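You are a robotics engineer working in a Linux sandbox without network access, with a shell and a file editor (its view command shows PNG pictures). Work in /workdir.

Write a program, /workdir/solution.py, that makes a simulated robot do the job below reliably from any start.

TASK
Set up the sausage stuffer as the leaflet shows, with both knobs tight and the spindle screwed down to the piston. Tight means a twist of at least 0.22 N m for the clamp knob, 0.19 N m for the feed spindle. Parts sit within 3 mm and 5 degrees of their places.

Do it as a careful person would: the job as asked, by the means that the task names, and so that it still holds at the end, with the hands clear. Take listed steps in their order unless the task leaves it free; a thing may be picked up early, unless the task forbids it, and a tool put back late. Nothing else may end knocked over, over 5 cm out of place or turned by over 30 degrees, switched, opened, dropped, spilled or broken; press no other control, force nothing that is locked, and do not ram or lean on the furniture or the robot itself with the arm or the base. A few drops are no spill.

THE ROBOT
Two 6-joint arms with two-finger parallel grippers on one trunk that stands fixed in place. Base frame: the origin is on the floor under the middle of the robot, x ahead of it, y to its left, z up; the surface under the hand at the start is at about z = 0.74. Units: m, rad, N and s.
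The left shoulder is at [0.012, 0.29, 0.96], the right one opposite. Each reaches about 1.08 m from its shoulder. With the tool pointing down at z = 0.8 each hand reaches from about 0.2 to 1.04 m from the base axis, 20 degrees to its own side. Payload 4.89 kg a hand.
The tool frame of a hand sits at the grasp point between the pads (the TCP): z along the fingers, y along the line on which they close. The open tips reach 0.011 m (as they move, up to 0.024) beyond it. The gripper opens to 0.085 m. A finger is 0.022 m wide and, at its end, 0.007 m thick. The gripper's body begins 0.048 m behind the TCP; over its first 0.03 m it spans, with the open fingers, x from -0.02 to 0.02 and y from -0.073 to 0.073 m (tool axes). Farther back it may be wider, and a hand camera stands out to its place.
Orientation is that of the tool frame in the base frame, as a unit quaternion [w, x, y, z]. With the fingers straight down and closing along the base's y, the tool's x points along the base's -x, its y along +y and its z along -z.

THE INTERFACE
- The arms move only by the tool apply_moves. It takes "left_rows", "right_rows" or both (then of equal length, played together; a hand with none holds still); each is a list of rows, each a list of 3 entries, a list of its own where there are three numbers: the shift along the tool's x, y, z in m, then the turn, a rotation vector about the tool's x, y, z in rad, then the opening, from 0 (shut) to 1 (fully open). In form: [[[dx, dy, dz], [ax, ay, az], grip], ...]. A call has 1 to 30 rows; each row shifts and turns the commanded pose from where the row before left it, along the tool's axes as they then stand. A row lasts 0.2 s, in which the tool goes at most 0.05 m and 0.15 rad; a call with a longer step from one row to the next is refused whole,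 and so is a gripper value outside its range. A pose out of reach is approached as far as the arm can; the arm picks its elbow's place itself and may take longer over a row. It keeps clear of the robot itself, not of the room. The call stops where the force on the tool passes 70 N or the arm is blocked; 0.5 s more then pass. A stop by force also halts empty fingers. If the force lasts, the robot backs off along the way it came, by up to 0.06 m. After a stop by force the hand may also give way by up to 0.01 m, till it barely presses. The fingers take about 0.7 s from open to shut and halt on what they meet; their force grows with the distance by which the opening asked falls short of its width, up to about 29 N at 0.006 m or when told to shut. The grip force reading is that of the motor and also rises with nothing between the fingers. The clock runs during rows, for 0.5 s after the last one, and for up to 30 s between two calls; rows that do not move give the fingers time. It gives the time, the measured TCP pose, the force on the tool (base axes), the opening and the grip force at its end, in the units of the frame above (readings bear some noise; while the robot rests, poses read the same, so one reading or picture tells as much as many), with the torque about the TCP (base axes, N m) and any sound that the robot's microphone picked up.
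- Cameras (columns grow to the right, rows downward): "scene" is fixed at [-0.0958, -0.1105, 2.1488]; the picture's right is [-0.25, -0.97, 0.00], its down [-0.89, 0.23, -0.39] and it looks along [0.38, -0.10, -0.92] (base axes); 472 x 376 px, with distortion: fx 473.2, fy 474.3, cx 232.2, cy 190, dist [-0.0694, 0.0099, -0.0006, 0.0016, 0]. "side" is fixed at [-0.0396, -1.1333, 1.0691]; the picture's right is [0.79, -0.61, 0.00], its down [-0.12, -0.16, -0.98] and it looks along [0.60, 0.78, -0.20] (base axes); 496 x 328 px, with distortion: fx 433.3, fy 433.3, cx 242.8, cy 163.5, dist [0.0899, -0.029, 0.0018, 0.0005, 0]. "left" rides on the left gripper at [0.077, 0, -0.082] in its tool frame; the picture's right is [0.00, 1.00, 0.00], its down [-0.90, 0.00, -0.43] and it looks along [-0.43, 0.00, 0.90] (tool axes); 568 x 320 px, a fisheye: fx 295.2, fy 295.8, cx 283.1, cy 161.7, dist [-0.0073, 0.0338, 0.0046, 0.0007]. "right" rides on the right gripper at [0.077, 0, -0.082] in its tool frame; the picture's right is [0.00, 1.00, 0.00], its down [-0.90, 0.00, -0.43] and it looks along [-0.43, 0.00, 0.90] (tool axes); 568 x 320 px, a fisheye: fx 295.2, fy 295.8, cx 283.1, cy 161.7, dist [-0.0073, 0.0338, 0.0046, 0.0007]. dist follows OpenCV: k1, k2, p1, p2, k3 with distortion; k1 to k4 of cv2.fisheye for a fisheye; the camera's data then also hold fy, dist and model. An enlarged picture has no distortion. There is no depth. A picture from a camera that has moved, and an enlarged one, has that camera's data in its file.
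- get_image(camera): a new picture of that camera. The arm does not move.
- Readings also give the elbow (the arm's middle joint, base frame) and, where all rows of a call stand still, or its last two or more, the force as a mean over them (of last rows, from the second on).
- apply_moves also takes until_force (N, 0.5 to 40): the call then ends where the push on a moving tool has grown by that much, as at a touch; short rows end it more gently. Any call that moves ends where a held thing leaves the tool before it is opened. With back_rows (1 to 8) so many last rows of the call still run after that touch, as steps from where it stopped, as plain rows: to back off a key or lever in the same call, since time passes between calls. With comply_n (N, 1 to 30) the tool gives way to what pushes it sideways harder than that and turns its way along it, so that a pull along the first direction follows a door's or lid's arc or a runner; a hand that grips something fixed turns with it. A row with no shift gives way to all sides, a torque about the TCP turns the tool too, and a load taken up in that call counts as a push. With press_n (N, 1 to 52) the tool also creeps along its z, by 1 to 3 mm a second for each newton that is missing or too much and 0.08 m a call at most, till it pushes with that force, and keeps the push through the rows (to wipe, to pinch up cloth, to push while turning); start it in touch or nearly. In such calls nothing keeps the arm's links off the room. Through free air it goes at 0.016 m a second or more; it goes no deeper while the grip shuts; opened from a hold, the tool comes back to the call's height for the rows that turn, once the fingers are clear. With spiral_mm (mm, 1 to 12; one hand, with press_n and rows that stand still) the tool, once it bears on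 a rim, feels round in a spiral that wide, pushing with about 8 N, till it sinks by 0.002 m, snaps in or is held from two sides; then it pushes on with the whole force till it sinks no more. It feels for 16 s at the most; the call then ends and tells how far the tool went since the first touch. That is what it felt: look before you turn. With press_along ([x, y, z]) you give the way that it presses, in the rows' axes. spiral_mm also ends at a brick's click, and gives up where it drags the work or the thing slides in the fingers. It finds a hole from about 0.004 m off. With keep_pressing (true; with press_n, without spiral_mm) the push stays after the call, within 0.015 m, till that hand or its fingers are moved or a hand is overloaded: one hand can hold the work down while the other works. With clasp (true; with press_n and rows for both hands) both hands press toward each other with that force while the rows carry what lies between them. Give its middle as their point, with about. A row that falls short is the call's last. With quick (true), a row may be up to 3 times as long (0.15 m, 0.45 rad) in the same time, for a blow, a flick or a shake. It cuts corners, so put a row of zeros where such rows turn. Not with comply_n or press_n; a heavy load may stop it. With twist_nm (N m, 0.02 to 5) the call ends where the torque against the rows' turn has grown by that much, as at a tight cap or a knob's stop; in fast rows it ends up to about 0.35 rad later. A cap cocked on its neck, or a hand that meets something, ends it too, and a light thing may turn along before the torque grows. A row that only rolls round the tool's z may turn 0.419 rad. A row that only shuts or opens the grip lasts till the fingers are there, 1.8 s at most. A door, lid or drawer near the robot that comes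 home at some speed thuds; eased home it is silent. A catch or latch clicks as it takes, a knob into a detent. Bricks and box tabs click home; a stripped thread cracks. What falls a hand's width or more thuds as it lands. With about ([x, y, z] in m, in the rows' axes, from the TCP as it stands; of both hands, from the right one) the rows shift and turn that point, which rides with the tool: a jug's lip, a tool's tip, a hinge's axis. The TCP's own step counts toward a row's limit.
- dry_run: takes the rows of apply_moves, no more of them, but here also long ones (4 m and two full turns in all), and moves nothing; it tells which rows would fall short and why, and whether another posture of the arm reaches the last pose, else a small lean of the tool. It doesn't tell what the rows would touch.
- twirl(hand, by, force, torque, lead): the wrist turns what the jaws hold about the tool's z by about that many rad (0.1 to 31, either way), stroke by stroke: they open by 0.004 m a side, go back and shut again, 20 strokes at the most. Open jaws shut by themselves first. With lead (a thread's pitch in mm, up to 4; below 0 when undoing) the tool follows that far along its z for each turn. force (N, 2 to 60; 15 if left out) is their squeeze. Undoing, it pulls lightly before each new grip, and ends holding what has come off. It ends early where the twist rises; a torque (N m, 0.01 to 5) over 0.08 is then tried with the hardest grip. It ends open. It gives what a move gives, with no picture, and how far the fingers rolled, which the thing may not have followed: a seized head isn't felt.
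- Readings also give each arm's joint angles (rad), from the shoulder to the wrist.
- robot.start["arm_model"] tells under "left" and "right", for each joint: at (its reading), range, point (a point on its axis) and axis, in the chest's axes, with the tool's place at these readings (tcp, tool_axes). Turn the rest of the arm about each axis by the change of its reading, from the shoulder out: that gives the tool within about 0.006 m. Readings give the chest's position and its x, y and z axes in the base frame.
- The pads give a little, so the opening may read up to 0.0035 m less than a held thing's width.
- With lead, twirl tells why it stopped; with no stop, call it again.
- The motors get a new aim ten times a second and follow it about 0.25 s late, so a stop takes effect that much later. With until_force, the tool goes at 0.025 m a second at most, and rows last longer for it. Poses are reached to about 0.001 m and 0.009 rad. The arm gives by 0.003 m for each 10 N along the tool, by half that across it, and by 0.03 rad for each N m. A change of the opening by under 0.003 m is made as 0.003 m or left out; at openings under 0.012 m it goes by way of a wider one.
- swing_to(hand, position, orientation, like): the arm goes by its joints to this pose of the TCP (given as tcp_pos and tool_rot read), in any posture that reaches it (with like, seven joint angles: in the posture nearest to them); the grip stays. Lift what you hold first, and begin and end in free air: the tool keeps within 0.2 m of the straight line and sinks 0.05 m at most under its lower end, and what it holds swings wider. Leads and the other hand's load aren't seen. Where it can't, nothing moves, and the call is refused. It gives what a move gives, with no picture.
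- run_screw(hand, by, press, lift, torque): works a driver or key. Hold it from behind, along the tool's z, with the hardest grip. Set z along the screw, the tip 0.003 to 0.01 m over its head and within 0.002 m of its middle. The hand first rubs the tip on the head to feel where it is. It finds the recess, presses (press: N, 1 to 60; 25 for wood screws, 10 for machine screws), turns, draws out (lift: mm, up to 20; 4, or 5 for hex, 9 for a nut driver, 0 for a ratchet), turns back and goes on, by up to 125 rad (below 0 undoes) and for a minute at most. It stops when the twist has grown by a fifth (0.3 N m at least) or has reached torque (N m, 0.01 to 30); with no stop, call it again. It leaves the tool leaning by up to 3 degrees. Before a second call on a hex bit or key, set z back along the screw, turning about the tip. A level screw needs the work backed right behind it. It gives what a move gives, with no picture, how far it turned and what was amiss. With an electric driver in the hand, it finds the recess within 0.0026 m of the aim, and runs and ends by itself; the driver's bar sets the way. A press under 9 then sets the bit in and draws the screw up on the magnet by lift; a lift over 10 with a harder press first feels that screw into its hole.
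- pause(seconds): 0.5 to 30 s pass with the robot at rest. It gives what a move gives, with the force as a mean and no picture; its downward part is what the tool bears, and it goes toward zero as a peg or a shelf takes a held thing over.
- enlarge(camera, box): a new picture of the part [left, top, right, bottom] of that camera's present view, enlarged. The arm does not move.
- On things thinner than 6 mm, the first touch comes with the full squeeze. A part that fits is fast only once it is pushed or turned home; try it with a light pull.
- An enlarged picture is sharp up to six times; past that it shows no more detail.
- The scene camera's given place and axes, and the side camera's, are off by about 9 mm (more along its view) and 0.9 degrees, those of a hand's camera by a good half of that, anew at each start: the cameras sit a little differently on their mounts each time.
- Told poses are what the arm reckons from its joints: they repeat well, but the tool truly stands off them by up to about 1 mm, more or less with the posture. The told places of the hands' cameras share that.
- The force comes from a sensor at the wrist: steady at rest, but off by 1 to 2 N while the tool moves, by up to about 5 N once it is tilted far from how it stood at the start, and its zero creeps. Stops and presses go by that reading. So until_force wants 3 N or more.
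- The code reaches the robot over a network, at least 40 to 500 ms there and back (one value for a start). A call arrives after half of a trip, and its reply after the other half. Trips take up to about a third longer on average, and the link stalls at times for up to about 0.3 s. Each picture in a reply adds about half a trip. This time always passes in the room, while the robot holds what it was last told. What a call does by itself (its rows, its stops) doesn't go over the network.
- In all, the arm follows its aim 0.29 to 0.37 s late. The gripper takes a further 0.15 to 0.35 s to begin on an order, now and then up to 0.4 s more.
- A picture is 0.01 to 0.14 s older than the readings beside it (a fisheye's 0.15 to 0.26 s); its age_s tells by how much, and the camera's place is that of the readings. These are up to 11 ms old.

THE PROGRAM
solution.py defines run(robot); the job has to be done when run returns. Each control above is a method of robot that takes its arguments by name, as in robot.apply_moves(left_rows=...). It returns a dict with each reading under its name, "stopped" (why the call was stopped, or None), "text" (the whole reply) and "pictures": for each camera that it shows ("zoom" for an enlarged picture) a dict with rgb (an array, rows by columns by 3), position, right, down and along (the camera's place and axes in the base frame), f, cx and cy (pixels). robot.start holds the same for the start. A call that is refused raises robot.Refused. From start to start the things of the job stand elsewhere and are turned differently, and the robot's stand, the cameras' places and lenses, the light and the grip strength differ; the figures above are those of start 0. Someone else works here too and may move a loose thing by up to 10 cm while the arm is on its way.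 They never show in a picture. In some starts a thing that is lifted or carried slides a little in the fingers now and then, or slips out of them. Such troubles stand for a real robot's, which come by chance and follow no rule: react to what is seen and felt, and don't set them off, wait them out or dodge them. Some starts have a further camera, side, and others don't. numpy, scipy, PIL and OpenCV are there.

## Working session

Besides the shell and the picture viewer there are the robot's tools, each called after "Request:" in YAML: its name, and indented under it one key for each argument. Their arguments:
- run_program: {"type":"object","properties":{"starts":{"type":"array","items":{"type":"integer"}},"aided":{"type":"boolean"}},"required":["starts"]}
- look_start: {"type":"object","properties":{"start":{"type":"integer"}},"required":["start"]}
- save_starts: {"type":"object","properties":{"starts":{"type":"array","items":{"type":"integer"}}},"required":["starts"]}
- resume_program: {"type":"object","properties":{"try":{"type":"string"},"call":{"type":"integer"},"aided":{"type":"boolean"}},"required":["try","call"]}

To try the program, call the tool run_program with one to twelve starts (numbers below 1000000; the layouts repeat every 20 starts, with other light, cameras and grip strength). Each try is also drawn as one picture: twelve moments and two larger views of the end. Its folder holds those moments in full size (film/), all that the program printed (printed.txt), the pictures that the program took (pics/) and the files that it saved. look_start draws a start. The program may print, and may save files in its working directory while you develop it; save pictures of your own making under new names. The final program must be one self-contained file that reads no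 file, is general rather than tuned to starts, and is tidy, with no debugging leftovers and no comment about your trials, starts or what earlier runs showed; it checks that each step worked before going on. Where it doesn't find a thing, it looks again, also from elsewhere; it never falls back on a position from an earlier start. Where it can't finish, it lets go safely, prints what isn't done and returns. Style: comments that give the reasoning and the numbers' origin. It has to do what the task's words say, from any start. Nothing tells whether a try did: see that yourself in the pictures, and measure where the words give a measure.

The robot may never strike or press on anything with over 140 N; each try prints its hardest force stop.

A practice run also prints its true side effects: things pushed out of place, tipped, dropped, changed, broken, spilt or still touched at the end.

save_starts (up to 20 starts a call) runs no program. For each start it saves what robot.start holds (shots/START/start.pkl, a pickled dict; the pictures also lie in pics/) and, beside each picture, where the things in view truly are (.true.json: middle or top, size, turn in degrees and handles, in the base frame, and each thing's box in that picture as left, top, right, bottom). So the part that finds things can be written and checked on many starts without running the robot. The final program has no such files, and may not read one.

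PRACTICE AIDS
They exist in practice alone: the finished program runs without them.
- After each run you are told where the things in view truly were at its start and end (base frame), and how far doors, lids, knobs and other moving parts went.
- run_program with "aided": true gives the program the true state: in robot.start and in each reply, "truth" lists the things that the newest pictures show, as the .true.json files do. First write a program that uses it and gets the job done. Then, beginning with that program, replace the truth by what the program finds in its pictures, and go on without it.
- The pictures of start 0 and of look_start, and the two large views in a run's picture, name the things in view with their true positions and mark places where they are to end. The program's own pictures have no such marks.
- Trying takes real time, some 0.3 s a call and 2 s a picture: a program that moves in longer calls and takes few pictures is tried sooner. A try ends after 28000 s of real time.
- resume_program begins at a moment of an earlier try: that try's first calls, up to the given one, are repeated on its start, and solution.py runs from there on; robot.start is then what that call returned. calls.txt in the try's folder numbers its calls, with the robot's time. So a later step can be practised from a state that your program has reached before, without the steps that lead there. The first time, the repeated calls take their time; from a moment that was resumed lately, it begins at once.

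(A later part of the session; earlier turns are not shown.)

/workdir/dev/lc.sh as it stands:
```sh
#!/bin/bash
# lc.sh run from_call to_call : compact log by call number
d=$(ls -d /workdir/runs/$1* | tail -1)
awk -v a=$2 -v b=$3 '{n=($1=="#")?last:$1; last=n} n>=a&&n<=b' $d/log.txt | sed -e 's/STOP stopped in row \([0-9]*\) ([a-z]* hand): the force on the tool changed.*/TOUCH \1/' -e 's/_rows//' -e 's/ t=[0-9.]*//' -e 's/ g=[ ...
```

```bash
cd /workdir && cat src/g_job.py src/h_pick.py
```

```text
# ----------------------------------------------------------------------------
# Looking
# ----------------------------------------------------------------------------

# Two halves of a hand camera's picture above the fingers, and the places (x, y) from which each hand overlooks its
# half of the table. At this height the fingertips are 0.18 m above the leaflet, the tallest thing.
SURVEY_BOXES = ((40, 0, 330, 215), (238, 0, 528, 215))
SURVEY_PLACES = {"right": ((0.72, -0.28), (0.48, -0.28)), "left": ((0.72, 0.26), (0.48, 0.26))}
SURVEY_HEIGHT = 1.2
SURVEY_SHIFTS = ((0, 0), (0.05, 0.08), (-0.05, -0.08))     # each further overview is taken from elsewhere


def table_colour(views):
    """The median colour over the middle of the table, most of which is bare."""
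    x, y = np.meshgrid(np.linspace(0.45, 0.95, 50), np.linspace(-0.55, 0.45, 100))
    points = np.column_stack([x.ravel(), y.ravel(), np.full(x.size, TABLE_Z)])
    pixels = [view.project(points) for view in views]
    return np.median(np.vstack([view.colours(p[view.holds(p)][None])[0] for view, p in zip(views, pixels)]), axis=0)


def table_outline(views, things):
    """An upright prism round the things and round all spots that look like bare table for 0.06 m to each side."""
    top = TopView(views, TABLE_Z, 0.01)
    bare = cv2.erode(np.uint8(top.maps["table"] > 0.8), np.ones((13, 13), np.uint8))
    spots = np.vstack([top.corner + top.cell * np.argwhere(bare.T), [thing.middle[:2] for thing in things]])
    return Solid([(*spot / MM, z) for spot in spots[ConvexHull(spots).vertices] for z in (-1000, 2000)])


class Workplace:
    def __init__(self, robot):
        self.robot = robot
        self.things = [Thing(kind) for kind in
                       ("frame", "board", "barrel", "bridge", "piston", "horn", "spindle", "knob", "knob", "leaflet")]
        (self.frame, self.board, self.barrel, self.bridge, self.piston, self.horn, self.spindle,
         *self.knobs, self.leaflet) = self.things
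        self.parts = self.things[2:-1]
        self.hands = self.left, self.right = [Hand(robot, side, self.things) for side in ("left", "right")]
        self.fitted = []        # the parts that sit on the frame
        self.space = Thing("work space")
        self.shifts, self.overviews = itertools.cycle(SURVEY_SHIFTS), {}

    def other(self, hand):
        return self.left if hand is self.right else self.right

    def park(self, hand):
        """Out of the other hand's way. The left one stays 0.38 m from the frame, well short of the wall beside it."""
        y = -0.6 if hand is self.right else 0.28 if self.frame.T is None else max(0.28, self.frame.T[1, 3] + 0.38)
        if np.linalg.norm(hand.position - (0.42, y, SURVEY_HEIGHT)) > 0.01:
            hand.travel([tool_down((0.42, y, SURVEY_HEIGHT), math.pi)])

    def overview(self):
        """Pictures of the whole table, in colours relative to the table's."""
        views, aside = [], np.array(next(self.shifts))
        for hand in self.hands:
            if self.frame.T is None:
                hand.move(tool_down((*hand.position[:2], SURVEY_HEIGHT), math.pi), rest=0)
            else:
                self.park(hand)
        for hand in self.hands:
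            taken = []
            for place in SURVEY_PLACES[hand.side]:
                hand.move(tool_down((*(place + aside), SURVEY_HEIGHT), math.pi), rest=2)
                taken += [hand.view(hand.picture(box)) for box in SURVEY_BOXES]
            colour = table_colour(taken)
            hand.table_colour = hand.table_colour * colour
            for view in taken:
                view.rgb /= np.float32(colour)
            self.overviews[hand] = taken
            views += taken
        return views

    def survey(self):
        """Finds everything that is not yet put together."""
        views = self.overview()
        self.leaflet.T = find_leaflet(views)[1]
        for thing in self.things[:-1]:
            if not (self.fitted and thing in [self.frame, *self.fitted]):
                self.recognise(thing, views)
        missing = [thing.kind for thing in self.things if thing.T is None]
        if missing:
            raise Failed(f"not seen: {', '.join(missing)}")
        self.table = table_outline(views, self.things)

    def refine_survey(self):
        """Once the cameras are calibrated, all the overview's pictures agree, and together they also show heights."""
        for hand, views in self.overviews.items():
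            for view in views:
                view.fix = hand.fix
        for thing in (self.board, *self.parts):
            T, share = fit(thing.shape, thing.T, sum(self.overviews.values(), []), thing.freedom, 0.012)
            if share > 0.4:
                thing.T = T

    def recognise(self, thing, views):
        """Takes the best match that is not some other part (the spindle's hub, for one, looks like a knob)."""
        rivals = [other for other in self.parts if thing.kind == "knob" and other is not thing and other.T is not None]
        matches = [match for view in views for match in find(thing.search_name, thing.shape, view)]
        for _, T in sorted(matches, key=lambda match: -match[0]):
            if all(other.clearance(apply(T, [thing.centre]), 0.02) > 0.006 for other in rivals):
                thing.T = T
                return True
        return False

    def lookouts(self, hand, thing, distance, rolls=(0, 90, -90)):
        """Poses that aim the tool at a thing: those with the freest view first, and of these the near and upright."""
        outward = unit(np.r_[(thing.middle - hand.joints.points[0])[:2], 0])
        points, hiders = apply(thing.T, thing.points[::3]), hand.hiders(thing)
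        poses = []
        for back, lean in itertools.product((distance, distance + 0.08), np.array([0, 15, -15, 30]) * DEG):
            z = math.sin(lean) * outward - math.cos(lean) * EZ
            poses += [frame_from(thing.middle - back * z, z, -outward) @ turn(EZ * roll * DEG) for roll in rolls]
        poses.sort(key=lambda T: -round(3 * in_sight((T @ hand.mount)[:3, 3], points, hiders).mean()))
        return (T for T in poses if hand.clearance([T], MAX_GAP, loaded=True) > 0.02)

    def calibrate(self, hand):
        """Finds how the hand's camera truly sits, from four pictures of the frame.

        Between the first three only the last joint turns, so the arm's own errors are the same in all of them.
        The fourth, from 0.1 m aside, shows how the camera is turned about that joint's axis.
        """
        self.park(self.other(hand))
        middle = self.frame.T[:3, 3] + 0.02 * EZ
        first = hand.travel(self.lookouts(hand, self.frame, 0.215, rolls=[0]))
        views = []
        for roll in (0, 115, -115):
            hand.move(first @ turn(EZ * roll * DEG), rest=2)
            views.append(hand.shoot(middle, 0.16))
        hand.travel(sorted((hand.T @ shift(y=y) for y in (0.1, -0.1)), key=lambda T: T[0, 3]))
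        views.append(hand.shoot(middle, 0.16))
        T = fit(self.frame.shape, self.frame.T, views[:1], (0.02, 0.02, 0.01, 0.02, 0.02, 0.1), 0.012)[0]
        self.frame.T, share = fit(self.frame.shape, upright((*T[:2, 3], TABLE_Z), yaw_of(T)), views,
                                  (0.02, 0.02, 1e-4, 0.002, 0.002, 0.1), 0.015, camera_freedom=(0.008,) * 3 + (0.012,) * 3)
        if share < 0.5:
            self.search(hand, self.frame)
            raise Failed("the frame is not where it was")
        hand.fix = views[0].fix

    def check(self, hand, thing, reach, earlier=()):
        """Fits a thing in a new picture. Returns all its pictures so far, or none if it is not where it was."""
        view = hand.shoot(thing.middle, thing.radius + 0.025, thing)
        T, share = thing.fit([view], reach)
        if share < 0.5:
            return []
        thing.T = T
        if earlier:
            # Pictures from elsewhere tell the distance better, provided that they show the thing at the same place.
            T, joint_share = thing.fit([view, *earlier], reach)
            if joint_share > max(0.5, share - 0.2):
                thing.T = T
                return [view, *earlier]
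        return [view]

    def locate(self, hand, thing):
        """Fits a thing from 0.16 m above it, after searching for it if it is not where it was."""
        self.park(self.other(hand))
        hand.aim_gap(MAX_GAP)
        for _ in range(3):
            first = hand.travel(self.lookouts(hand, thing, 0.16))
            views = self.check(hand, thing, 0.012)
            if views and thing.freedom is LOOSE:
                # It may lean on something. A quarter turn moves the camera by 0.11 m, which shows its height.
                hand.travel(T for T in self.lookouts(hand, thing, 0.16) if gap_between(T, first)[1] > 60 * DEG)
                views = self.check(hand, thing, 0.008, views)
            if views:
                return views
            self.search(hand, thing)
        raise Failed(f"the {thing.kind} is not clear to see")

    def search(self, hand, thing):
        """Looks for a thing 0.12 m round its last place, and then all over the table."""
        hand.travel(self.lookouts(hand, thing, 0.3))
        if not self.recognise(thing, [hand.shoot(thing.middle, thing.radius + 0.12)]):
            if not self.recognise(thing, self.overview()):
                raise Failed(f"the {thing.kind} is nowhere to be seen")
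            self.park(self.other(hand))


# ----------------------------------------------------------------------------
# Taking parts up, handing them over and putting them down
# ----------------------------------------------------------------------------

def grasp_at(point, z, x, width, depth, penalty=0.0):
    """Fingers along z whose tips, shut on `width`, reach `depth` past the point (all in mm)."""
    tcp = np.array(point) * MM + unit(z) * (depth * MM - fingertips(width * MM))
    return Grasp(frame_from(tcp, z, x), width * MM, penalty)


def level(degrees):
    return np.array([math.cos(degrees * DEG), math.sin(degrees * DEG), 0])


# The grasps by which screws are turned. The spindle is taken by its hub, with the handle between the fingers. Turned
# by 30 degrees, the handle leaves the camera a view of the screw and is about to bear on the pads' edges.
SCREW_GRASPS = {"knob": [grasp_at((0, 0, 20), -EZ, level(a + 22.5), 31.4, 14) for a in range(0, 360, 45)],
                "spindle": [grasp_at((0, 0, 108), -EZ, level(a - 30), 30, 21) for a in (0, 180)]}


def grasps(kind, T):
    """The ways to take a part up that lies at T."""
    down = -T[2, :3]
    bearing = math.atan2(down[1], down[0]) / DEG
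    if kind == "frame":
        return [grasp_at((0, -61, SLOT_TOP), -EZ, side * EY, 48, 22) for side in (-1, 1)]      # by the outlet's block
    if kind == "barrel":
        # Wider than the jaws, so it is pinched by its wall; the tips stay 6 mm above the meat.
        return [grasp_at(41.5 * level(a) + 100 * EZ, -EZ, level(a + side), 4, 22)
                for a in range(0, 360, 20) for side in (90, -90)]
    if kind == "piston":
        return [grasp_at((0, 0, 32), -EZ, level(a), 26, 14) for a in range(0, 360, 20)]
    if kind == "bridge":
        return [grasp_at((x, 0, 14), -EZ, level(a), 34, 11, abs(x) / 4) for a in (0, 180) for x in (0, -20, 20)]
    if kind == "knob":
        # One that has tumbled is taken from straight above, by any two flats that stand upright.
        flats = [y for y in (level(a + 22.5) for a in range(0, 360, 45)) if abs(y @ down) < 0.3 and T[2, 2] < 0.9]
        return SCREW_GRASPS[kind] + [grasp_at(KNOB_HEAD * EZ, down - y * (y @ down), np.cross(y, down), 31.4, depth, 8 - depth)
                                     for y in flats for depth in (8, 5.5, 3.5)]
    if kind == "spindle":
        return SCREW_GRASPS[kind] if T[2, 2] > 0.8 else [
            grasp_at((0, 0, z), level(bearing), side * EZ, 14, depth, abs(z - 52) / 4 + 7 - depth)
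            for z in (52, 44, 60, 36, 68, 28, 20) for side in (1, -1) for depth in (7, 5)]
    # The horn's flange has to stand square in its slot. If the horn lies rolled, the tool leans by that much in
    # all: a share of it now, the rest at the slot.
    square = 90 * round(bearing / 90)
    found = [grasp_at((0, 0, z), level(square + share * (bearing - square)), side * EZ, 18, depth,
                      abs(z - 45) / 6 + 8 - depth + abs((share - 0.5) * (bearing - square)) / 4 + 12 * (side > 0))
             for z in (45, 35, 65) for side in (1, -1) for depth in (8, 5) for share in (0, 0.5, 1)]
    return [Grasp(g.local @ turn(EZ * a * DEG), g.width, g.penalty + abs(a) / 2) for g in found for a in (0, -8, 8)]


def leaning(grasp, angle):
    """The grasp tipped about the line on which the fingers close, with their leading corners as deep as before."""
    corner = shift(x=math.copysign(0.011, -angle), z=fingertips(grasp.width))
    return grasp._replace(local=grasp.local @ corner @ turn(EY * angle) @ inv(corner))


def anyhow(hand, grasp):
    return True


class Picker(Workplace):
    def finger_room(self, hand, thing, T, grasp, opening):
        """The room round the open hand, up to 12 mm, on a part at T. The fingers fit into the barrel with it."""
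        inside = self.barrel.clearance(apply(T, [thing.centre]), 0.01) < 0
        poses = [T @ grasp.local @ shift(z=z) for z in (0, -0.02, -0.045)]
        return hand.clearance(poses, grasp.width + opening, [thing, self.barrel] if inside else [thing], cap=0.012)

    def open_grasps(self, hand, thing, T):
        """The grasps on a part at T that are in reach and clear of everything, the roomiest first.

        Only where there are none, as close by the frame, does the tool lean away or do the fingers open less.
        """
        options = []
        for opening, leans in itertools.product((FINGER_ROOM, 0.008), ((0,), (22, -22), (35, -35))):
            for grasp, lean in itertools.product(grasps(thing.kind, T), leans):
                grasp = leaning(grasp, lean * DEG)._replace(opening=opening)
                tool = T @ grasp.local
                fingers = np.vstack([hand_shape(round((grasp.width + more) / MM))[1] for more in (0, opening)])
                q = hand.posture(tool) if apply(tool, fingers)[:, 2].min() > TABLE_Z + MM else None
                if q is not None and hand.posture(tool @ shift(z=-0.1)) is not None:
                    room = self.finger_room(hand, thing, T, grasp, opening)
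                    if room > 0:
                        options.append((min(room / MM, 10) - grasp.penalty - 0.5 * abs(q[5]), grasp))
            if options:
                break
        return [grasp for _, grasp in sorted(options, key=lambda item: -item[0])]

    def choice(self, thing, T, tests, hands):
        """The hand and grasp that pass the first test that any do, the nearer hand first; else that hand and None."""
        hands = sorted(hands, key=lambda hand: np.linalg.norm(hand.joints.points[0] - T[:3, 3]))
        options = functools.lru_cache(None)(lambda hand: self.open_grasps(hand, thing, T))
        return next(((hand, grasp) for suits in tests for hand in hands for grasp in options(hand) if suits(hand, grasp)),
                    (hands[0], None))

    def seize(self, thing, *tests):
        """Looks from 0.16 m and again from just above the grasp, and grips. Returns the hand; None if none can."""
        looker = self.choice(thing, thing.T, tests, self.hands)[0]
        views = self.locate(looker, thing)
        hand, grasp = self.choice(thing, thing.T, tests, self.hands)
        if grasp is None:
            return None
        if hand is not looker:
            # Each arm has its own errors, so it goes by its own pictures.
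            views = self.locate(hand, thing)
        hand.travel([thing.T @ grasp.local @ shift(z=-0.05)])
        if not self.check(hand, thing, 0.004, views):
            self.search(hand, thing)
            raise Failed(f"the {thing.kind} was moved")
        grasp = self.choice(thing, thing.T, tests, [hand])[1]
        if grasp is None:
            return None
        if gap_between(hand.T, thing.T @ grasp.local @ shift(z=-0.05))[1] > 0.1:
            hand.travel([thing.T @ grasp.local @ shift(z=-0.05)])
        hand.take(thing, grasp)
        return hand

    def fetch(self, thing, *tests):
        """Takes a part up by 0.05 m, unless a hand has it already."""
        for hand in self.hands:
            if hand.held is thing:
                return hand
        hand = self.seize(thing, *tests)
        if hand:
            hand.move(moved(hand.T, 0.05 * EZ), speed=0.015, rest=2)
        return hand

    def meeting(self, giver, thing, grasp, holds):
        """Where the other hand can take a part over by one of `holds`: the part's pose and that grasp, or None.

        Both tools lean in alike from their own sides: by 45 degrees if the grasps are square to each other, and
        level if they face each other. The more they lean, the higher they meet, since the wrists then hang lower.
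        """
        taker, side = self.other(giver), 1 if giver is self.right else -1
        spots = sorted(itertools.product((0.5, 0.6, 0.7), (-0.24, -0.12, 0, 0.12)),
                       key=lambda p: 0.1 * side * p[1] - min(np.linalg.norm(p - self.frame.middle[:2]), 0.25))
        for hold in holds:
            points = apply(inv(grasp.local) @ hold.local, hand_shape(round((hold.width + FINGER_ROOM) / MM))[1])
            if min(solid.distance(points).min() for solid in hand_shape(round(grasp.width / MM))[0]) < 0.002:
                continue
            a, b = grasp.local[:3, 2], hold.local[:3, 2]
            own = frame_from(thing.centre, a - b, a + b if a @ b > -0.9 else -grasp.local[:3, 0])
            height = TABLE_Z + 0.22 - 0.21 * min(0, a @ b)
            for bearing, spot in itertools.product((90, 60, 120), spots):
                T = frame_from((*spot, height), side * level(bearing), -EZ) @ inv(own)
                poses = [(hand, T @ g.local @ shift(z=z)) for hand, g in ((giver, grasp), (taker, hold)) for z in (0, -0.1)]
                if all(hand.posture(P) is not None and hand.clearance([P], 0.05, [thing]) >= 0.03 for hand, P in poses):
                    return T, hold
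        return None

    def hand_over(self, giver, T, hold):
        thing, taker = giver.held, self.other(giver)
        self.park(taker)
        giver.travel([T @ inv(giver.hold)])
        giver.measure_hold()
        thing.T = giver.T @ giver.hold
        taker.aim_gap(hold.width + FINGER_ROOM)
        taker.travel([thing.T @ hold.local @ shift(z=-0.1)])
        taker.take(thing, hold)
        giver.let_go()
        self.park(giver)
        return taker

    def free_spots(self, hand, near):
        """Poses for the held part on bare table: the nearest first, but all the roomy ones before the others.

        The part is turned as it hangs from an upright tool, and then set level if that takes less than 37 degrees.
        The spots keep 0.12 m more from the table's left edge, where the forearm would come near the wall.
        """
        thing = hand.held
        others = hand.others() + [self.space]
        places = [p for p in itertools.product(np.arange(0.36, 0.9, 0.03), np.arange(-0.5, 0.5, 0.03), [TABLE_Z])
                  if self.table.distance(np.array([p, p + 0.12 * EY])).max() < 0]
        places.sort(key=lambda p: np.linalg.norm((p - near)[:2]))
        for room, place, yaw in itertools.product((0.045, 0.02), places, (0, 90, -90, 180)):
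            T = tool_down((0, 0, 0), yaw_of(hand.T) + yaw * DEG) @ hand.hold
            tilt = wrap(angle_between(T[:3, 2], EZ), 90 * DEG)
            T = turn(unit(np.cross(T[:3, 2], EZ)) * tilt) @ T if abs(tilt) < 37 * DEG else T
            T = moved(T, place - np.r_[apply(T, thing.centre)[:2], apply(T, thing.points)[:, 2].min()])
            if (all(other.clearance(apply(T, thing.points[::3]), room) >= room for other in others)
                    and hand.posture(T @ inv(hand.hold)) is not None
                    and self.finger_room(hand, thing, T, hand.grasp, FINGER_ROOM) > 0.008):
                yield T

    def put_down(self, hand, near, good=lambda T: True):
        """Lowers the held part by feel onto a free spot that is `good`."""
        if hand.held is self.spindle and hand.hold[2, 2] < -0.8:
            # Held by its hub it cannot be laid flat, so it goes back to the other hand first.
            meeting = self.meeting(hand, self.spindle, hand.grasp, grasps("spindle", SEARCH["spindle"].rest))
            if meeting is None:
                raise Failed("the spindle cannot be laid down")
            hand = self.hand_over(hand, *meeting)
        hand.measure_hold()
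        spots = filter(good, itertools.islice(self.free_spots(hand, near), 80))
        above = hand.travel(moved(T @ inv(hand.hold), 0.025 * EZ) for T in spots)
        hand.move(moved(above, -0.035 * EZ), speed=0.002, rest=0, until_force=4)
        if not hand.stopped:
            raise Failed(f"the {hand.held.kind} has not touched the table")
        hand.let_go()

    def set_aside(self, thing):
        hand = self.fetch(thing, anyhow)
        if hand is None:
            raise Failed(f"no hand can move the {thing.kind}")
        self.put_down(hand, hand.position)

    def seatings(self, hand, thing, grasp, targets):
        """The targets at which the hand can set the part down, held so, and let go: the roomiest first.

        The last joint should then be near its middle, or for a screw near its lower end, with a long stroke ahead.
        """
        wrist = -2.6 if thing.kind in SCREW_GRASPS else 0.0
        found = []
        for target in targets:
            tool = target @ grasp.local
            q = hand.posture(tool) if angle_between(tool[:3, 2], -EZ) < (47 if thing is self.horn else 20) * DEG else None
            # On its way there the part may have to pass over the frame's studs.
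            rise = max(0.022, TABLE_Z + STUD_TOP * MM + 0.008 - apply(target, thing.points)[:, 2].min())
            if q is not None and hand.posture(moved(tool, rise * EZ)) is not None:
                room = self.finger_room(hand, thing, target, grasp, 0.012)
                if room > 0.002:
                    found.append((room / MM - abs(hand.joints.roll(q) - wrist), target))
        return [target for _, target in sorted(found, key=lambda item: -item[0])]

    def bring(self, thing, targets):
        """Returns a hand that holds the part so that it can set it on one of the targets.

        That is the hand that takes it up, or the other one after a hand-over (the lying spindle, a tumbled knob).
        Where neither will do, the part is first carried toward the middle, between the arms.
        """
        def direct(hand, grasp):
            return self.seatings(hand, thing, grasp, targets)

        @functools.lru_cache(None)
        def holds(hand):
            return [grasp for grasp in SCREW_GRASPS.get(thing.kind, []) if direct(hand, grasp)]

        def handed(hand, grasp):
            return self.meeting(hand, thing, grasp, holds(self.other(hand)))

        if thing.fallen and np.linalg.norm((thing.middle - apply(targets[0], thing.centre))[:2]) < 0.01:
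            thing.T = targets[0]    # it slipped right above its place, so it is looked for there first
        for _ in range(3):
            hand = self.fetch(thing, direct, handed, anyhow)
            if hand is None:
                loose = [other for other in self.parts if other is not thing and other not in self.fitted]
                hemming = [other for other in loose if other.clearance(apply(thing.T, thing.points), 0.06) < 0.06]
                if not hemming:
                    raise Failed(f"no hand finds a hold on the {thing.kind}")
                self.set_aside(min(hemming, key=lambda other: np.linalg.norm(other.middle - thing.middle)))
            elif direct(hand, hand.grasp):
                return hand
            elif meeting := handed(hand, hand.grasp):
                return self.hand_over(hand, *meeting)
            else:
                self.put_down(hand, np.array([0.55, 0, TABLE_Z]), lambda T: self.choice(thing, T, (direct, handed), self.hands)[1])
        raise Failed(f"no hand can carry the {thing.kind} to its place")
```

```bash
cd /workdir && cat src/i_place.py src/j_screw.py src/k_run.py; cat dev/rec.py dev/m_all.py
```

```text
# ----------------------------------------------------------------------------
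# Putting parts in their places
# ----------------------------------------------------------------------------

def spun(T, count):
    return [T @ turn(EZ * 2 * math.pi * k / count) for k in range(count)]


# Where a part belongs in the frame's axes, with all its equivalent turns; how far above that it first meets its
# counterpart; and the push (N) at which it counts as down. For a screw this is where its thread begins.
Seat = namedtuple("Seat", "poses entry push")
BARREL_FOOT, MEAT_TOP, BRIDGE_TOP = 0.052, 0.124, 0.176
SEATS = {
    "horn": Seat(spun(frame_from((0, (SLOT_Y + 1.8) * MM, 0.036), -EY, EX), 4), 0.035, 6),
    "barrel": Seat(spun(shift(z=BARREL_FOOT), 18), 0.008, 7),
    "piston": Seat(spun(shift(z=MEAT_TOP), 18), 0.028, 8),
    "bridge": Seat(spun(shift(z=SHOULDER * MM), 2), 0.026, 6),
    "spindle": Seat(spun(shift(z=BRIDGE_TOP - 0.003), 18), 0.004, 4),
}
KNOB_SEATS = [Seat(spun(shift(x=side * POST_X * MM, z=STUD_TOP * MM - 0.0052), 16), 0.0052, 4) for side in (1, -1)]

# Sideways offsets at which a part that does not go in is tried next.
PROBES = [np.zeros(3)] + [r * MM * level(a) for r in (1, 2) for a in (90, 270, 0, 180)]


class Fitter(Picker):
    def sight_frame(self, hand):
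        """Fits the frame anew, after searching for it if it has been moved. The parts on it go with it."""
        before = self.frame.T
        view = hand.shoot(self.frame.middle, 0.13, self.frame)
        T, share = fit(self.frame.shape, before, [view], (0.004, 0.004, 0.001, 0.002, 0.002, 0.03), 0.004)
        if share > 0.5:
            self.frame.T = T
        else:
            self.search(hand, self.frame)
        for thing in self.fitted:
            thing.T = self.frame.T @ inv(before) @ thing.T
        if share <= 0.5:
            raise Failed("the frame is not where it was")

    def base_for(self, thing):
        """The pose in whose axes a part's seat is given. The spindle's nut shares the bridge's 0.9 mm of play."""
        if thing is self.spindle:
            return moved(self.frame.T, (self.bridge.T - self.frame.T)[:3, 3] * (1, 1, 0))
        return self.frame.T

    def work_place(self):
        """Where the frame is to stand: where it is, if a hand reaches over each screw with 10 mm to spare.

        Otherwise it is nearer to the robot, by less than the 5 cm that anything may be shifted, and clear of the board.
        """
        tops = [seat.poses[0] @ SCREW_GRASPS["knob"][0].local for seat in KNOB_SEATS]
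        tops.append(SEATS["spindle"].poses[0] @ SCREW_GRASPS["spindle"][0].local)
        nearer = [moved(self.frame.T, step * level(a)) for step in (0.03, 0.044) for a in (150, 210, 180)]
        board = apply(self.board.T, self.board.points)
        for T in [self.frame.T] + [T for T in nearer if Thing("work space", T).clearance(board, 0.01) > 0.004]:
            tools = [tool_down((T @ top)[:3, 3] + (0.01, 0, 0.025), math.pi) for top in tops]
            if all(any(hand.posture(tool) is not None for hand in self.hands) for tool in tools):
                break
        return T

    def set_up_frame(self):
        """Sets aside what lies in the work space, and slides the frame there if need be."""
        if self.space.T is None:
            self.space.T = self.work_place()
        for thing in self.parts:
            if self.space.clearance(apply(thing.T, thing.points), 0.01) < 0.005:
                self.set_aside(thing)
        if gap_between(self.frame.T, self.space.T)[0] > 0.01:
            hand = self.seize(self.frame, lambda _, grasp: grasp.local[2, 2] < -0.99)
            if hand is None:
                raise Failed("no hand finds a hold on the frame")
            try:
                # It takes about 18 N to slide, under which arm and pads give by 6 mm.
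                step = (self.space.T - self.frame.T)[:3, 3] * (1, 1, 0)
                hand.move(moved(hand.T, step + 0.006 * unit(step)), speed=0.004, rest=2, until_force=30)
            finally:
                hand.let_go()
            self.frame.T = upright((*self.frame.T[:2, 3], TABLE_Z), yaw_of(self.frame.T))
            self.sight_frame(hand)
            if gap_between(self.frame.T, self.space.T)[0] > 0.01:
                raise Failed("the frame has not come nearer")

    def insert(self, thing, seat):
        """Fetches a part and lowers it into its seat by feel; where it meets a rim it is lifted and tried aside.

        Returns the hand, which still holds it, and the upward force that it read while the part hung free.
        """
        targets = [self.frame.T @ T for T in seat.poses]
        hand = self.bring(thing, targets)
        seatings = self.seatings(hand, thing, hand.grasp, targets)
        if not seatings:
            raise Failed(f"the {thing.kind} cannot be set in its place as it is held")
        target = inv(self.frame.T) @ seatings[0]

        def goal(height, offset=0):
            return self.base_for(thing) @ moved(target, offset + height * EZ) @ inv(hand.hold)

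        def height():
            return (inv(self.frame.T) @ hand.T @ hand.hold)[2, 3] - target[2, 3]

        thing.fallen = False
        hand.travel([goal(seat.entry + 0.012)])
        hanging = hand.force[2]
        for offset in PROBES:
            hand.measure_hold()
            self.sight_frame(hand)
            if thing is self.spindle:
                self.check(hand, self.bridge, 0.003)
            hand.settle(goal(seat.entry + 0.0025, offset), hand.hold[:3, 3])
            hand.move(goal(max(seat.entry - 0.005, 0.002), offset), speed=0.0007, rest=0, until_force=4)
            if not hand.stopped:
                # The aim lies well below the seat, since arm and pads give by up to 5 mm under the push.
                hand.move(goal(-0.009, offset), speed=0.002, rest=0, until_force=seat.push)
            hand.measure_hold()
            if hand.stopped and height() < 0.0015:
                return hand, hanging
            hand.move(moved(hand.T, (seat.entry + 0.012 - height()) * EZ), speed=0.005, rest=2)
        raise Failed(f"the {thing.kind} does not go into its place")

    def confirm(self, hand, thing, place):
        """Looks at a part that has been let go, and in doubt from other sides too: the task allows 3 mm and 5 degrees."""
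        views, lookouts = [], self.lookouts(hand, thing, 0.13)
        for number in range(3):
            if number:
                hand.aim_gap(MAX_GAP)
                hand.travel(lookouts)
            self.sight_frame(hand)
            views = self.check(hand, thing, 0.004, views)
            miss = inv(self.frame.T @ place) @ thing.T
            if views and np.linalg.norm(miss[:3, 3]) < 0.003 and angle_between(miss[:3, 2], EZ) < 5 * DEG:
                return
        raise Failed(f"the {thing.kind} is not seen in its place")

    def fit_part(self, thing):
        seat = SEATS[thing.kind]
        hand, _ = self.insert(thing, seat)
        hand.let_go()
        self.confirm(hand, thing, seat.poses[0])
        self.fitted.append(thing)


# ----------------------------------------------------------------------------
# Screwing
# ----------------------------------------------------------------------------

# The thread's pitch; the turn after which the part offers the same grasp again; how far the fingers rise to pass
# over its handle; the height of its foot when it is home; the twist (N m) that the task calls tight; and the twist
# aimed at. That is several times the reading's noise (0.015) more, but short of what makes the pads slip on a knob
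# (0.5) or the frame slide round under the spindle (0.33).
Thread = namedtuple("Thread", "pitch period lift home tight aim")
THREADS = {"knob": Thread(0.00125, 45 * DEG, 0.0, BRIDGE_TOP, 0.22, 0.34),
           "spindle": Thread(0.004, 180 * DEG, 0.021, MEAT_TOP + 0.032, 0.19, 0.245)}
ROLL_LIMIT = 2.95       # rad; the last joint ends at 3.05


class Screwer(Fitter):
    def screw_rows(self, hand, angle, pace):
        """Rows that turn the held screw in about its own axis and follow its lead."""
        count = max(1, math.ceil(abs(angle) / pace))
        step = shift(z=-THREADS[hand.held.kind].pitch * angle / count / (2 * math.pi)) @ turn(-EZ * angle / count)
        return [hand.row(hand.hold @ step @ inv(hand.hold))] * count

    def stroke(self, hand, pace):
        """Turns till the wrist is at its end. Returns whether the screw began to resist before that."""
        hand.play(self.screw_rows(hand, ROLL_LIMIT - hand.roll, pace) + [hand.row()], twist_nm=0.1)
        return bool(hand.stopped)

    def start_thread(self, thing, seat):
        """Sets a screw on its thread and gives it a first, slow stroke. Returns the hand, which still holds it."""
        hand, hanging = self.insert(thing, seat)
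        hand.move(moved(hand.T, -MM * EZ), rest=0)
        first = hand.roll
        cocked = self.stroke(hand, ROW_TURN)
        if not cocked:
            # Pulled with 4 N more than its weight, a screw whose thread has not taken just comes up.
            low = hand.T
            hand.move(moved(low, 0.007 * EZ), speed=0.0007, rest=0, until_force=float(np.clip(hand.force[2] - hanging + 4, 4, 12)))
            if hand.stopped and hand.T[2, 3] < low[2, 3] + 0.004:
                self.fitted.append(thing)
                return hand
        hand.play(self.screw_rows(hand, first - hand.roll, ROW_TURN) + [hand.row()])
        raise Failed(f"the thread of the {thing.kind} has not taken")

    def regrip(self, hand, thing, axis):
        """Lets go, turns the wrist back and grips again, square on the thread's axis. Returns the torque's zero."""
        thread = THREADS[thing.kind]
        if hand.held:
            T, hand.held = hand.T @ hand.hold, None
            thing.T = upright((*axis[:2], T[2, 3]), yaw_of(T))
            hand.set_gap(hand.width + 0.014)
        back = thread.period * math.floor((hand.roll + ROLL_LIMIT) / thread.period)
        count = max(1, math.ceil(back / ROW_ROLL))
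        hand.play([hand.row(shift(z=-thread.lift))] + [hand.row(turn(-EZ * back / count))] * count + [hand.row()] * 2)
        zero = hand.torque[2]
        if thing is self.spindle:
            self.sight_spindle(hand)
        grasp = min(SCREW_GRASPS[thing.kind], key=lambda g: gap_between(hand.T, thing.T @ g.local)[1])
        hand.move(thing.T @ grasp.local, speed=0.01, rest=1)
        zero = (zero + hand.torque[2]) / 2
        hand.set_gap(0)
        hand.held, hand.hold = thing, inv(grasp.local)
        return zero

    def sight_spindle(self, hand):
        """Fits its height and the turn of its handle, on which the fingers must not land; its axis is known."""
        spindle = self.spindle
        view = hand.shoot(spindle.middle, spindle.radius + 0.01)
        T, share = fit(SPINDLE_FROM_ABOVE, spindle.T, [view], (0.001, 0.001, 0.002, 0.002, 0.002, 0.2), 0.004)
        if share > 0.4:
            spindle.T = upright((*spindle.T[:2, 3], T[2, 3]), yaw_of(T))

    def tighten(self, hand, thread, zero):
        """Goes on in small steps till the twist, read at rest, is what is aimed at; it grows by 1.5 N m a rad.

        A call that is stopped by twist_nm would not do here, since the wrist then springs back and undoes a little.
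        """
        twists = [0.0]
        while len(twists) < 25 and hand.roll < ROLL_LIMIT:
            hand.play(self.screw_rows(hand, 0.03 if twists[-1] > 0.12 else 0.06, ROW_TURN) + [hand.row()] * 2)
            twists.append(hand.torque[2] - zero)
            # Where it is tight enough but grows no more, something is slipping and further turning does no good.
            if min(twists[-2:]) > thread.aim or sum(twist > thread.tight + 0.03 for twist in twists) > 8:
                return True
        return False

    def screw_home(self, hand, thing, seat):
        thread = THREADS[thing.kind]
        if hand.held is None:
            # After a failed try the hand comes back from wherever it is.
            self.park(self.other(hand))
            hand.aim_gap(hand.width + FINGER_ROOM)
            hand.travel(thing.T @ grasp.local @ shift(z=-0.04) for grasp in SCREW_GRASPS[thing.kind])
            self.sight_frame(hand)
        axis = (self.base_for(thing) @ seat.poses[0])[:3, 3]
        for _ in range(20):
            self.regrip(hand, thing, axis)
            # Within 3 mm of home the pace is slow, so that the stop overshoots by only 0.1 rad.
            near = thing.T[2, 3] - self.frame.T[2, 3] < thread.home + 0.002 + thread.pitch / 2
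            if self.stroke(hand, 0.08 if near else ROW_ROLL) and self.tighten(hand, thread, self.regrip(hand, thing, axis)):
                hand.let_go()
                return self.confirm(hand, thing, shift(*seat.poses[0][:2, 3], thread.home))
        raise Failed(f"the {thing.kind} does not come tight")


# ----------------------------------------------------------------------------
# The job
# ----------------------------------------------------------------------------

class Job(Screwer):
    def attempt(self, step, *arguments):
        """Tries a step up to six times. Every other time the hands are emptied and the table is looked over first."""
        for number in range(6):
            try:
                if number and number % 2 == 0:
                    self.empty_hands()
                    self.survey()
                return step(*arguments)
            except (Failed, self.robot.Refused) as failure:
                print(f"Try {number + 1}: {failure}.")
        raise Failed("six tries have failed")

    def empty_hands(self):
        for hand in self.hands:
            if hand.held in self.fitted:
                hand.let_go()
            elif hand.held:
                self.put_down(hand, hand.position)

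    def prepare(self):
        self.attempt(self.survey)
        for hand in self.hands:
            self.attempt(self.calibrate, hand)
        self.refine_survey()

    def screw(self, thing, seat):
        self.attempt(self.screw_home, self.attempt(self.start_thread, thing, seat), thing, seat)

    def steps(self):
        """The leaflet's order. Horn and barrel share a panel; the horn goes first, while there is room for the hand."""
        steps = [("finding the parts", self.prepare), ("setting up the frame", functools.partial(self.attempt, self.set_up_frame))]
        for thing in (self.horn, self.barrel, self.piston, self.bridge):
            steps.append((f"fitting the {thing.kind}", functools.partial(self.attempt, self.fit_part, thing)))
        for name, thing, seat in zip(("first knob", "second knob", "spindle"), (*self.knobs, self.spindle),
                                     (*KNOB_SEATS, SEATS["spindle"])):
            steps.append((f"screwing the {name} tight", functools.partial(self.screw, thing, seat)))
        return steps

    def withdraw(self):
        """Sets down what the hands still hold, and takes them away from the table."""
        for action in (self.empty_hands, *(functools.partial(self.park, hand) for hand in self.hands)):
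            try:
                action()
            except (Failed, self.robot.Refused) as failure:
                print(f"While withdrawing: {failure}.")


def run(robot):
    job = Job(robot)
    steps = job.steps()
    for number, (_, step) in enumerate(steps):
        try:
            step()
        except Failed:
            print("Not done:", ", ".join(name for name, _ in steps[number:]))
            break
    job.withdraw()


# ---- development only ----
import pickle as _pk, sys as _sys, time as _time, os as _os
def fmt(T): return np.round(np.r_[T[:3,3]*1000,rotvec(T)/DEG],2).tolist()
class Rec:
    """Logs all calls to log.txt"""
    def __init__(s, robot, start=None):
        s.r=robot; s.start=start or robot.start; s.Refused=robot.Refused; s.n=0; s.f=open('log.txt','w'); s.truth={}; s.t=0
        s.learn(robot.start)
        global REC; REC=s
    def learn(s,r):
        l=r.get('truth') or []
        for n in {t['name'] for t in l}: s.truth[n]=[t for t in l if t['name']==n]
    def note(s,*a):
        print('   #',*a,file=s.f,flush=True)
    def __getattr__(s,name):
        fn=getattr(s.r,name)
        def call(**k):
            s.n+=1
            d=' '.join(f"{a}={len(b) if a.endswith('rows') and not isinstance(b,int) else (np.round(b,3).tolist() if isinstance(b,(list,float)) else b)}" for a,b in k.items())
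            try: r=fn(**k)
            except Exception as e:
                print(s.n,name,d,'REFUSED',e,file=s.f,flush=True); raise
            side='left' if 'left_rows' in k or k.get('hand')=='left' else 'right'
            o=''
            if 't' in r:
                s.t=r['t']
                o=f"t={r['t']} p={r[side+'_tcp_pos']} F={r.get(side+'_mean force',r[side+'_contact_force'])} M={r[side+'_torque']} gap={r[side+'_finger_gap']} g={r[side+'_grasp_force']} q6={r[side+'_joint angles'][-1]}".replace(', ',',')
            ex=[l for l in r['text'].split('\n') if l and not l.startswith(('left_','right_','t:','chest','left joints allow','right joints allow','every row')) and 'times; it has' not in l]
            if name not in('dry_run','enlarge') or ex: print(s.n,name.replace('apply_moves','mv'),d,o,('STOP '+str(r['stopped'])) if r['stopped'] else '',' | '.join(ex),file=s.f,flush=True)
            s.learn(r)
            return r
        return call
    def true(s,kind):
        return [t for n,l in s.truth.items() if kind in n for t in l]
_fit=fit; _fitn=[0]
def _overlay(view,shape,T,label):
    im=np.clip(view.rgb*([115,135,150] if view.rgb.max()<20 else 1),0,255).astype(np.uint8).copy()
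    p,n,o,off,st=view.edges(shape,T,0.001)
    if len(p):
        for q,a,s in zip(view.project(apply(T,p)),off,st):
            cv2.circle(im,tuple(int(round(x*8)) for x in q),8,(0,255,0) if s>8 and abs(a)<2 else (255,0,255),-1,cv2.LINE_AA,3)
    cv2.putText(im,label,(3,18),0,0.6,(255,255,0),2)
    return im
_depth=[0]
def _logfit(shape,T,T2,share,views):
    f=_sys._getframe(2); names=[]
    while f is not None and len(names)<6: names.append(f.f_code.co_name); f=f.f_back
    if 'find' not in names:
        who=[n for n in names if n not in('<genexpr>','fit','<listcomp>')][0]
        REC.note(f'fit {REC.n}',who,round(share,2),'d',fmt(inv(T)@T2))
        _os.makedirs('ov',exist_ok=True)
        cv2.imwrite(f'ov/{REC.n:03d}_{who}.jpg',_overlay(views[0],shape,T2,f'{REC.n} {who} {share:.2f}')[...,::-1])
def fit(shape,T,views,*a,**k):
    T2,share=_fit(shape,T,views,*a,**k)
    if not _depth[0]: _logfit(shape,T,T2,share,views)
    return T2,share
_best_fit=best_fit
def best_fit(shape,guesses,views,*a):
    guesses=list(guesses); _depth[0]+=1
    try: T2,share=_best_fit(shape,guesses,views,*a)
    finally: _depth[0]-=1
    _logfit(shape,guesses[0],T2,share,views)
    return T2,share
def checkpoint(W,name,extra=None):
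    r=REC.pause(seconds=0.5)
    for h in W.hands: h.read(r)
    st=dict(n=REC.n,start=REC.start,T=[t.T for t in W.things],table=W.table.corners/MM,extra=extra,space=W.space.T,fallen=[t.fallen for t in W.things],fitted=[W.things.index(t) for t in W.fitted],
        hands=[dict(fix=h.fix,table_colour=h.table_colour,grip=h.grip,hold=h.hold,width=h.width,held=W.things.index(h.held) if h.held else None) for h in W.hands])
    _pk.dump(st,open(f'ck_{name}.pkl','wb')); REC.note('CHECKPOINT',name,REC.n)
def restore(robot,path):
    st=_pk.load(open(path,'rb')); R=Rec(robot,st['start']); R.n=st['n']; W=Job(R)
    W.table=Solid(st['table']); W.fitted=[W.things[i] for i in st.get('fitted',[])]
    for t,T in zip(W.things,st['T']): t.T=T
    W.space.T=st.get('space',W.frame.T)
    for t,f in zip(W.things,st.get('fallen',[])): t.fallen=f
    for h,d in zip(W.hands,st['hands']):
        h.__dict__.update(d); h.held=None if d['held'] is None else W.things[d['held']]; h.read(robot.start)
    return W,st['extra']
_view=Hand.view
def _logged_view(s,picture):
    v=_view(s,picture)
    with open('views.pkl','ab') as f:
        _pk.dump(dict(n=REC.n,key=(tuple(np.round(picture['position'],4)),round(picture['cx'],1),round(picture['cy'],1)),told=v.told,fix=s.fix,tc=s.table_colour,T=s.T,gap=s.gap,hold=s.hold,side=s.side,things=[t.T for t in s.things],truth=dict(REC.truth)),f)
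    return v
Hand.view=_logged_view

_steps=Job.steps
def _logged_steps(W):
    def wrap_(k,name,step):
        def go():
            REC.note('STEP',name); step(); checkpoint(W,str(k))
        return go
    return [(name,wrap_(k,name,step)) for k,(name,step) in enumerate(_steps(W))]
Job.steps=_logged_steps
_print=print
def print(*a,**k):
    if 'file' not in k: REC.note('PRINT',*a); _print(REC.n,*a)
    else: _print(*a,**k)
_run=run
def run(robot):
    _run(Rec(robot))
```

```bash
cd /workdir && cat dev/tools.py | head -120; ls runs/028_start23 runs/028_start23/pics | head -40; W=200 dev/lc.sh 028_start23 170 190
```

```text
import sys,glob,pickle,json,os
_src=''.join(open(f).read() for f in sorted(glob.glob('/workdir/src/*.py')))
open('/tmp/lib.py','w').write(_src)
exec(compile(_src,'/tmp/lib.py','exec'))
from PIL import Image, ImageDraw
from scipy.optimize import least_squares
np.set_printoptions(precision=3,suppress=True,linewidth=170)
def overlay(view,items,reach=0.001,zoom=1,label=''):
    im=np.clip(view.rgb*([115,135,150] if view.rgb.max()<20 else 1),0,255).astype(np.uint8).copy()
    if zoom!=1: im=cv2.resize(im,None,fx=zoom,fy=zoom,interpolation=cv2.INTER_CUBIC)
    for shape,T in items:
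        p,n,o,off,st=view.edges(shape,T,reach)
        if len(p)==0: continue
        for q,a,s in zip(view.project(apply(T,p)),off,st):
            c=(0,255,0) if s>8 and abs(a)<1.5 else (255,0,255)
            cv2.circle(im,tuple(int(round(((x+0.5)*zoom-0.5)*8)) for x in q),8,c,-1,cv2.LINE_AA,3)
    cv2.putText(im,str(label),(3,18),0,0.6,(255,255,0),2)
    return im
def sheet(ims,out='/tmp/a.png',cols=3,s=None):
    ims=[Image.fromarray(i) for i in ims]
    if s: ims=[i.resize((s,int(s*i.height/i.width)),Image.LANCZOS) for i in ims]
    w=max(i.width for i in ims);h=max(i.height for i in ims)
    W=Image.new('RGB',(w*min(cols,len(ims)),h*((len(ims)+cols-1)//cols)))
    for k,i in enumerate(ims): W.paste(i,((k%cols)*w,(k//cols)*h))
    W.save(out)
def ortho(view,T,x,y,res):
    xs=np.arange(x[0],x[1],res); ys=np.arange(y[1],y[0],-res)
    X,Y=np.meshgrid(xs,ys); P=apply(T,np.stack([X,Y,X*0],-1).reshape(-1,3)*MM)
    im=np.clip(view.colours(view.project(P).reshape(len(ys),len(xs),2)),0,255).astype(np.uint8)
    return im
def fitdims(make,dims,free,poses,groups,reach=(3,2,1.2,0.8,0.8),posefree=(1,1,1,0,0,1),cams=None):
    """groups: list of (pose index, view). cams: list of lists of views sharing a fix."""
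    dims=dict(dims); poses=list(poses); pf=np.array(posefree,bool); cams=cams or []
    for rc in reach:
        shape=make(**dims); obs=[]
        for pi,v in groups:
            p,n,o,off,st=v.edges(shape,poses[pi],rc*MM); k=st>8
            obs.append((pi,v,o[k],v.project(apply(poses[pi],p[k]))+n[k]*off[k,None]))
        fx0=[c[0].fix for c in cams]; cache={}
        def unpack(x):
            d=dict(dims); d.update({k:dims[k]+x[i] for i,k in enumerate(free)}); i=len(free); P=[]
            for T in poses:
                t=np.zeros(6); t[pf]=x[i:i+pf.sum()]; i+=pf.sum(); P.append(T@twist(t*[MM,MM,MM,.01,.01,.01]))
            for c,f0 in zip(cams,fx0):
                f=f0@twist(x[i:i+6]*[MM,MM,MM,.003,.003,.003]); i+=6
                for v in c: v.fix=f
            return d,P
        def res(x):
            d,P=unpack(x); key=tuple(d.values())
            if key not in cache: cache[key]=make(**d)
            sh=cache[key]; out=[]
            for pi,v,o,t in obs:
                for j in np.unique(o):
                    fl=v.project(apply(P[pi],sh[j].corners)); lp=fl[cv2.convexHull(fl.astype(np.float32),returnPoints=False).ravel()]
                    sd=np.roll(lp,-1,0)-lp; ok=np.linalg.norm(sd,axis=1)>0.05; nn=unit(sd[ok][:,::-1]*(1,-1))
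                    out.append((t[o==j]@nn.T-(lp[ok]*nn).sum(1)).max(1))
            return np.r_[np.concatenate(out),x*0.02]
        n=len(free)+pf.sum()*len(poses)+6*len(cams)
        def jac(x):
            r0=res(x); return np.column_stack([(res(x+0.05*e)-r0)/0.05 for e in np.eye(n)])
        r=least_squares(res,np.zeros(n),jac,loss='cauchy',f_scale=max(0.5,rc*0.6),max_nfev=4)
        dims,poses=unpack(r.x)
    print('median res',np.median(np.abs(r.fun)),'n',len(r.fun)); print({k:round(float(v),2) for k,v in dims.items()})
    return dims,poses
def show(T): return np.r_[T[:3,3]*1000,rotvec(T)/DEG]

def tablecol(pics):
    X,Y=np.meshgrid(np.linspace(.45,.95,50),np.linspace(-.55,.45,100)); P=np.stack([X,Y,X*0+.74],-1).reshape(-1,3); c=[]
    for v in map(View,pics):
        px=v.project(P); px=px[v.holds(px)]; c.append(v.colours(px[None])[0])
    return np.median(np.vstack(c),0)
def truepose(t):
    return np.array(t['centre'])
KINDS=("frame", "board", "barrel", "bridge", "piston", "horn", "spindle", "knob", "knob", "leaflet")
def metas(run):
    d=sorted(glob.glob(f'/workdir/runs/{run}*'))[-1]; out={}; files={}
    for f in sorted(glob.glob(d+'/pics/*zoom.json')):
        j=json.load(open(f)); files.setdefault((tuple(np.round(j['position'],4)),round(j['cx'],1),round(j['cy'],1)),[]).append(f)
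    with open(d+'/views.pkl','rb') as f:
        while True:
            try: m=pickle.load(f)
            except EOFError: break
            l=files.get(m['key'],[]); m['file']=l.pop(0) if l else None; out[m['n']]=m
    return out
def loadview(m):
    d=json.load(open(m['file'])); d['rgb']=np.array(Image.open(m['file'][:-4]+'png').convert('RGB'))
    return View(d,m['told'],m['fix'],[(hand_shape(round(m['gap']/MM))[0][:-1],m['T'])],m['tc'])
def runviews(run,ck='0'):
    """all views of a run, with the calibrated fix and normalised colours"""
    d=sorted(glob.glob(f'/workdir/runs/{run}*'))[-1]
    m=metas(run); st=pickle.load(open(f'{d}/ck_{ck}.pkl','rb')); H=dict(zip(('left','right'),st['hands'])); vs={}
    for k in sorted(m):
        if m[k]['file'] is None: continue
        mm=dict(m[k]); h=H[mm['side']]
        if (mm['tc']==1).all(): mm['tc']=h['table_colour']
        mm['fix']=h['fix']; vs[k]=loadview(mm); vs[k].k=k; vs[k].meta=mm
    return vs,st
def truth_of(m,name):
    l=[t for n,v in m['truth'].items() if name in n for t in v]
    return l
def holdviews(kind,runs):
    """(run, n, meta, view with hiders, hold after) of all measure_hold pictures of a kind"""
    out=[]
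    for d in sorted(sum((glob.glob(f'/workdir/runs/{p}*') for p in runs),[])):
        run=d.split('/')[-1]; m=None; step=''
        for l in open(d+'/log.txt'):
            if 'STEP' in l: step=l
            if 'measure_hold' in l and kind in step:
                n=int(l.split()[2]); m=m or _metas(d)
                out.append((run,n,m[n]))
    return out
def _metas(d):
    out={}; files={}
    for f in sorted(glob.glob(d+'/pics/*zoom.json')):
        j=json.load(open(f)); files.setdefault((tuple(np.round(j['position'],4)),round(j['cx'],1),round(j['cy'],1)),[]).append(f)
    with open(d+'/views.pkl','rb') as f:
        while True:
            try: m=pickle.load(f)
            except EOFError: break
            l=files.get(m['key'],[]); m['file']=l.pop(0) if l else None; out[m['n']]=m
runs/028_start23:
calls.txt
ck_0.pkl
ck_1.pkl
ck_2.pkl
ck_3.pkl
ck_4.pkl
film
film.png
log.txt
ov
pics
printed.txt
solution.py
views.pkl

runs/028_start23/pics:
000_left.json
000_left.png
000_right.json
000_right.png
000_scene.json
000_scene.png
000_side.json
000_side.png
005_zoom.json
005_zoom.png
006_zoom.json
006_zoom.png
008_zoom.json
008_zoom.png
009_zoom.json
009_zoom.png
012_zoom.json
012_zoom.png
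013_zoom.json
013_zoom.png
015_zoom.json
015_zoom.png
016_zoom.json
170 mv left=17 p=[0.75,0.0061,0.9069] F=[-0.14,0.11,0.36] M=[-0.01,-0.01,0.0] gap=0.0851 q6=-0.166  
   # fit 171 fit 1.0 d [0.34, 0.43, -0.85, -0.0, 0.0, -0.07]
173 mv left=13 p=[0.7502,0.0067,0.8156] F=[0.1,-0.23,0.41] M=[0.03,0.02,0.0] gap=0.0851 q6=-1.251  
   # fit 174 fit 1.0 d [-0.02, 0.25, -0.37, -0.0, -0.04, -0.03]
   # fit 174 fit 0.99 d [0.04, -0.06, -0.34, -0.03, -0.04, 0.02]
175 mv left=5 p=[0.7489,0.0074,0.8059] F=[0.29,0.12,0.54] M=[-0.07,0.05,0.01] gap=0.0544 q6=-1.26  
176 mv left=13 until_force=6 p=[0.7493,0.0071,0.7661] F=[0.0,-0.1,0.4] M=[0.01,-0.02,0.02] gap=0.0544 q6=-1.26  
177 mv left=3 p=[0.7493,0.0071,0.7664] F=[-0.28,-0.34,0.79] M=[0.01,-0.01,0.01] gap=0.034 q6=-1.26  
178 mv left=9 p=[0.7491,0.0074,0.8164] F=[0.12,-0.35,-2.38] M=[0.03,0.0,-0.03] gap=0.034 q6=-1.26  
180 mv left=18 p=[0.7492,0.0072,0.934] F=[-0.1,0.0,0.3] M=[-0.02,-0.02,-0.04] gap=0.0 q6=-1.26 STOP stopped in row 6 (left hand): the held thing left the tool; the commanded pose is now the measured o
   # PRINT Try 1: the bridge slipped out of the left hand.
182 mv left=13 p=[0.7496,0.0075,0.9077] F=[0.31,0.03,0.77] M=[-0.05,-0.02,0.02] gap=0.0851 q6=-0.171  
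   # fit 183 fit 0.07 d [2.28, -5.87, 2.32, 0.34, -0.96, -6.24]
185 mv left=9 p=[0.7497,0.0073,1.0466] F=[-0.16,0.08,-0.03] M=[0.02,-0.09,-0.04] gap=0.0851 q6=-0.171  
188 mv left=20 p=[0.4164,0.442,1.1981] F=[0.02,-0.23,-0.11] M=[0.01,0.04,-0.02] gap=0.0851 q6=-0.449  
189 mv left=15 p=[0.7703,0.341,1.2001] F=[-0.16,-0.01,0.33] M=[-0.02,-0.06,0.0] gap=0.0851 q6=-0.075  
```

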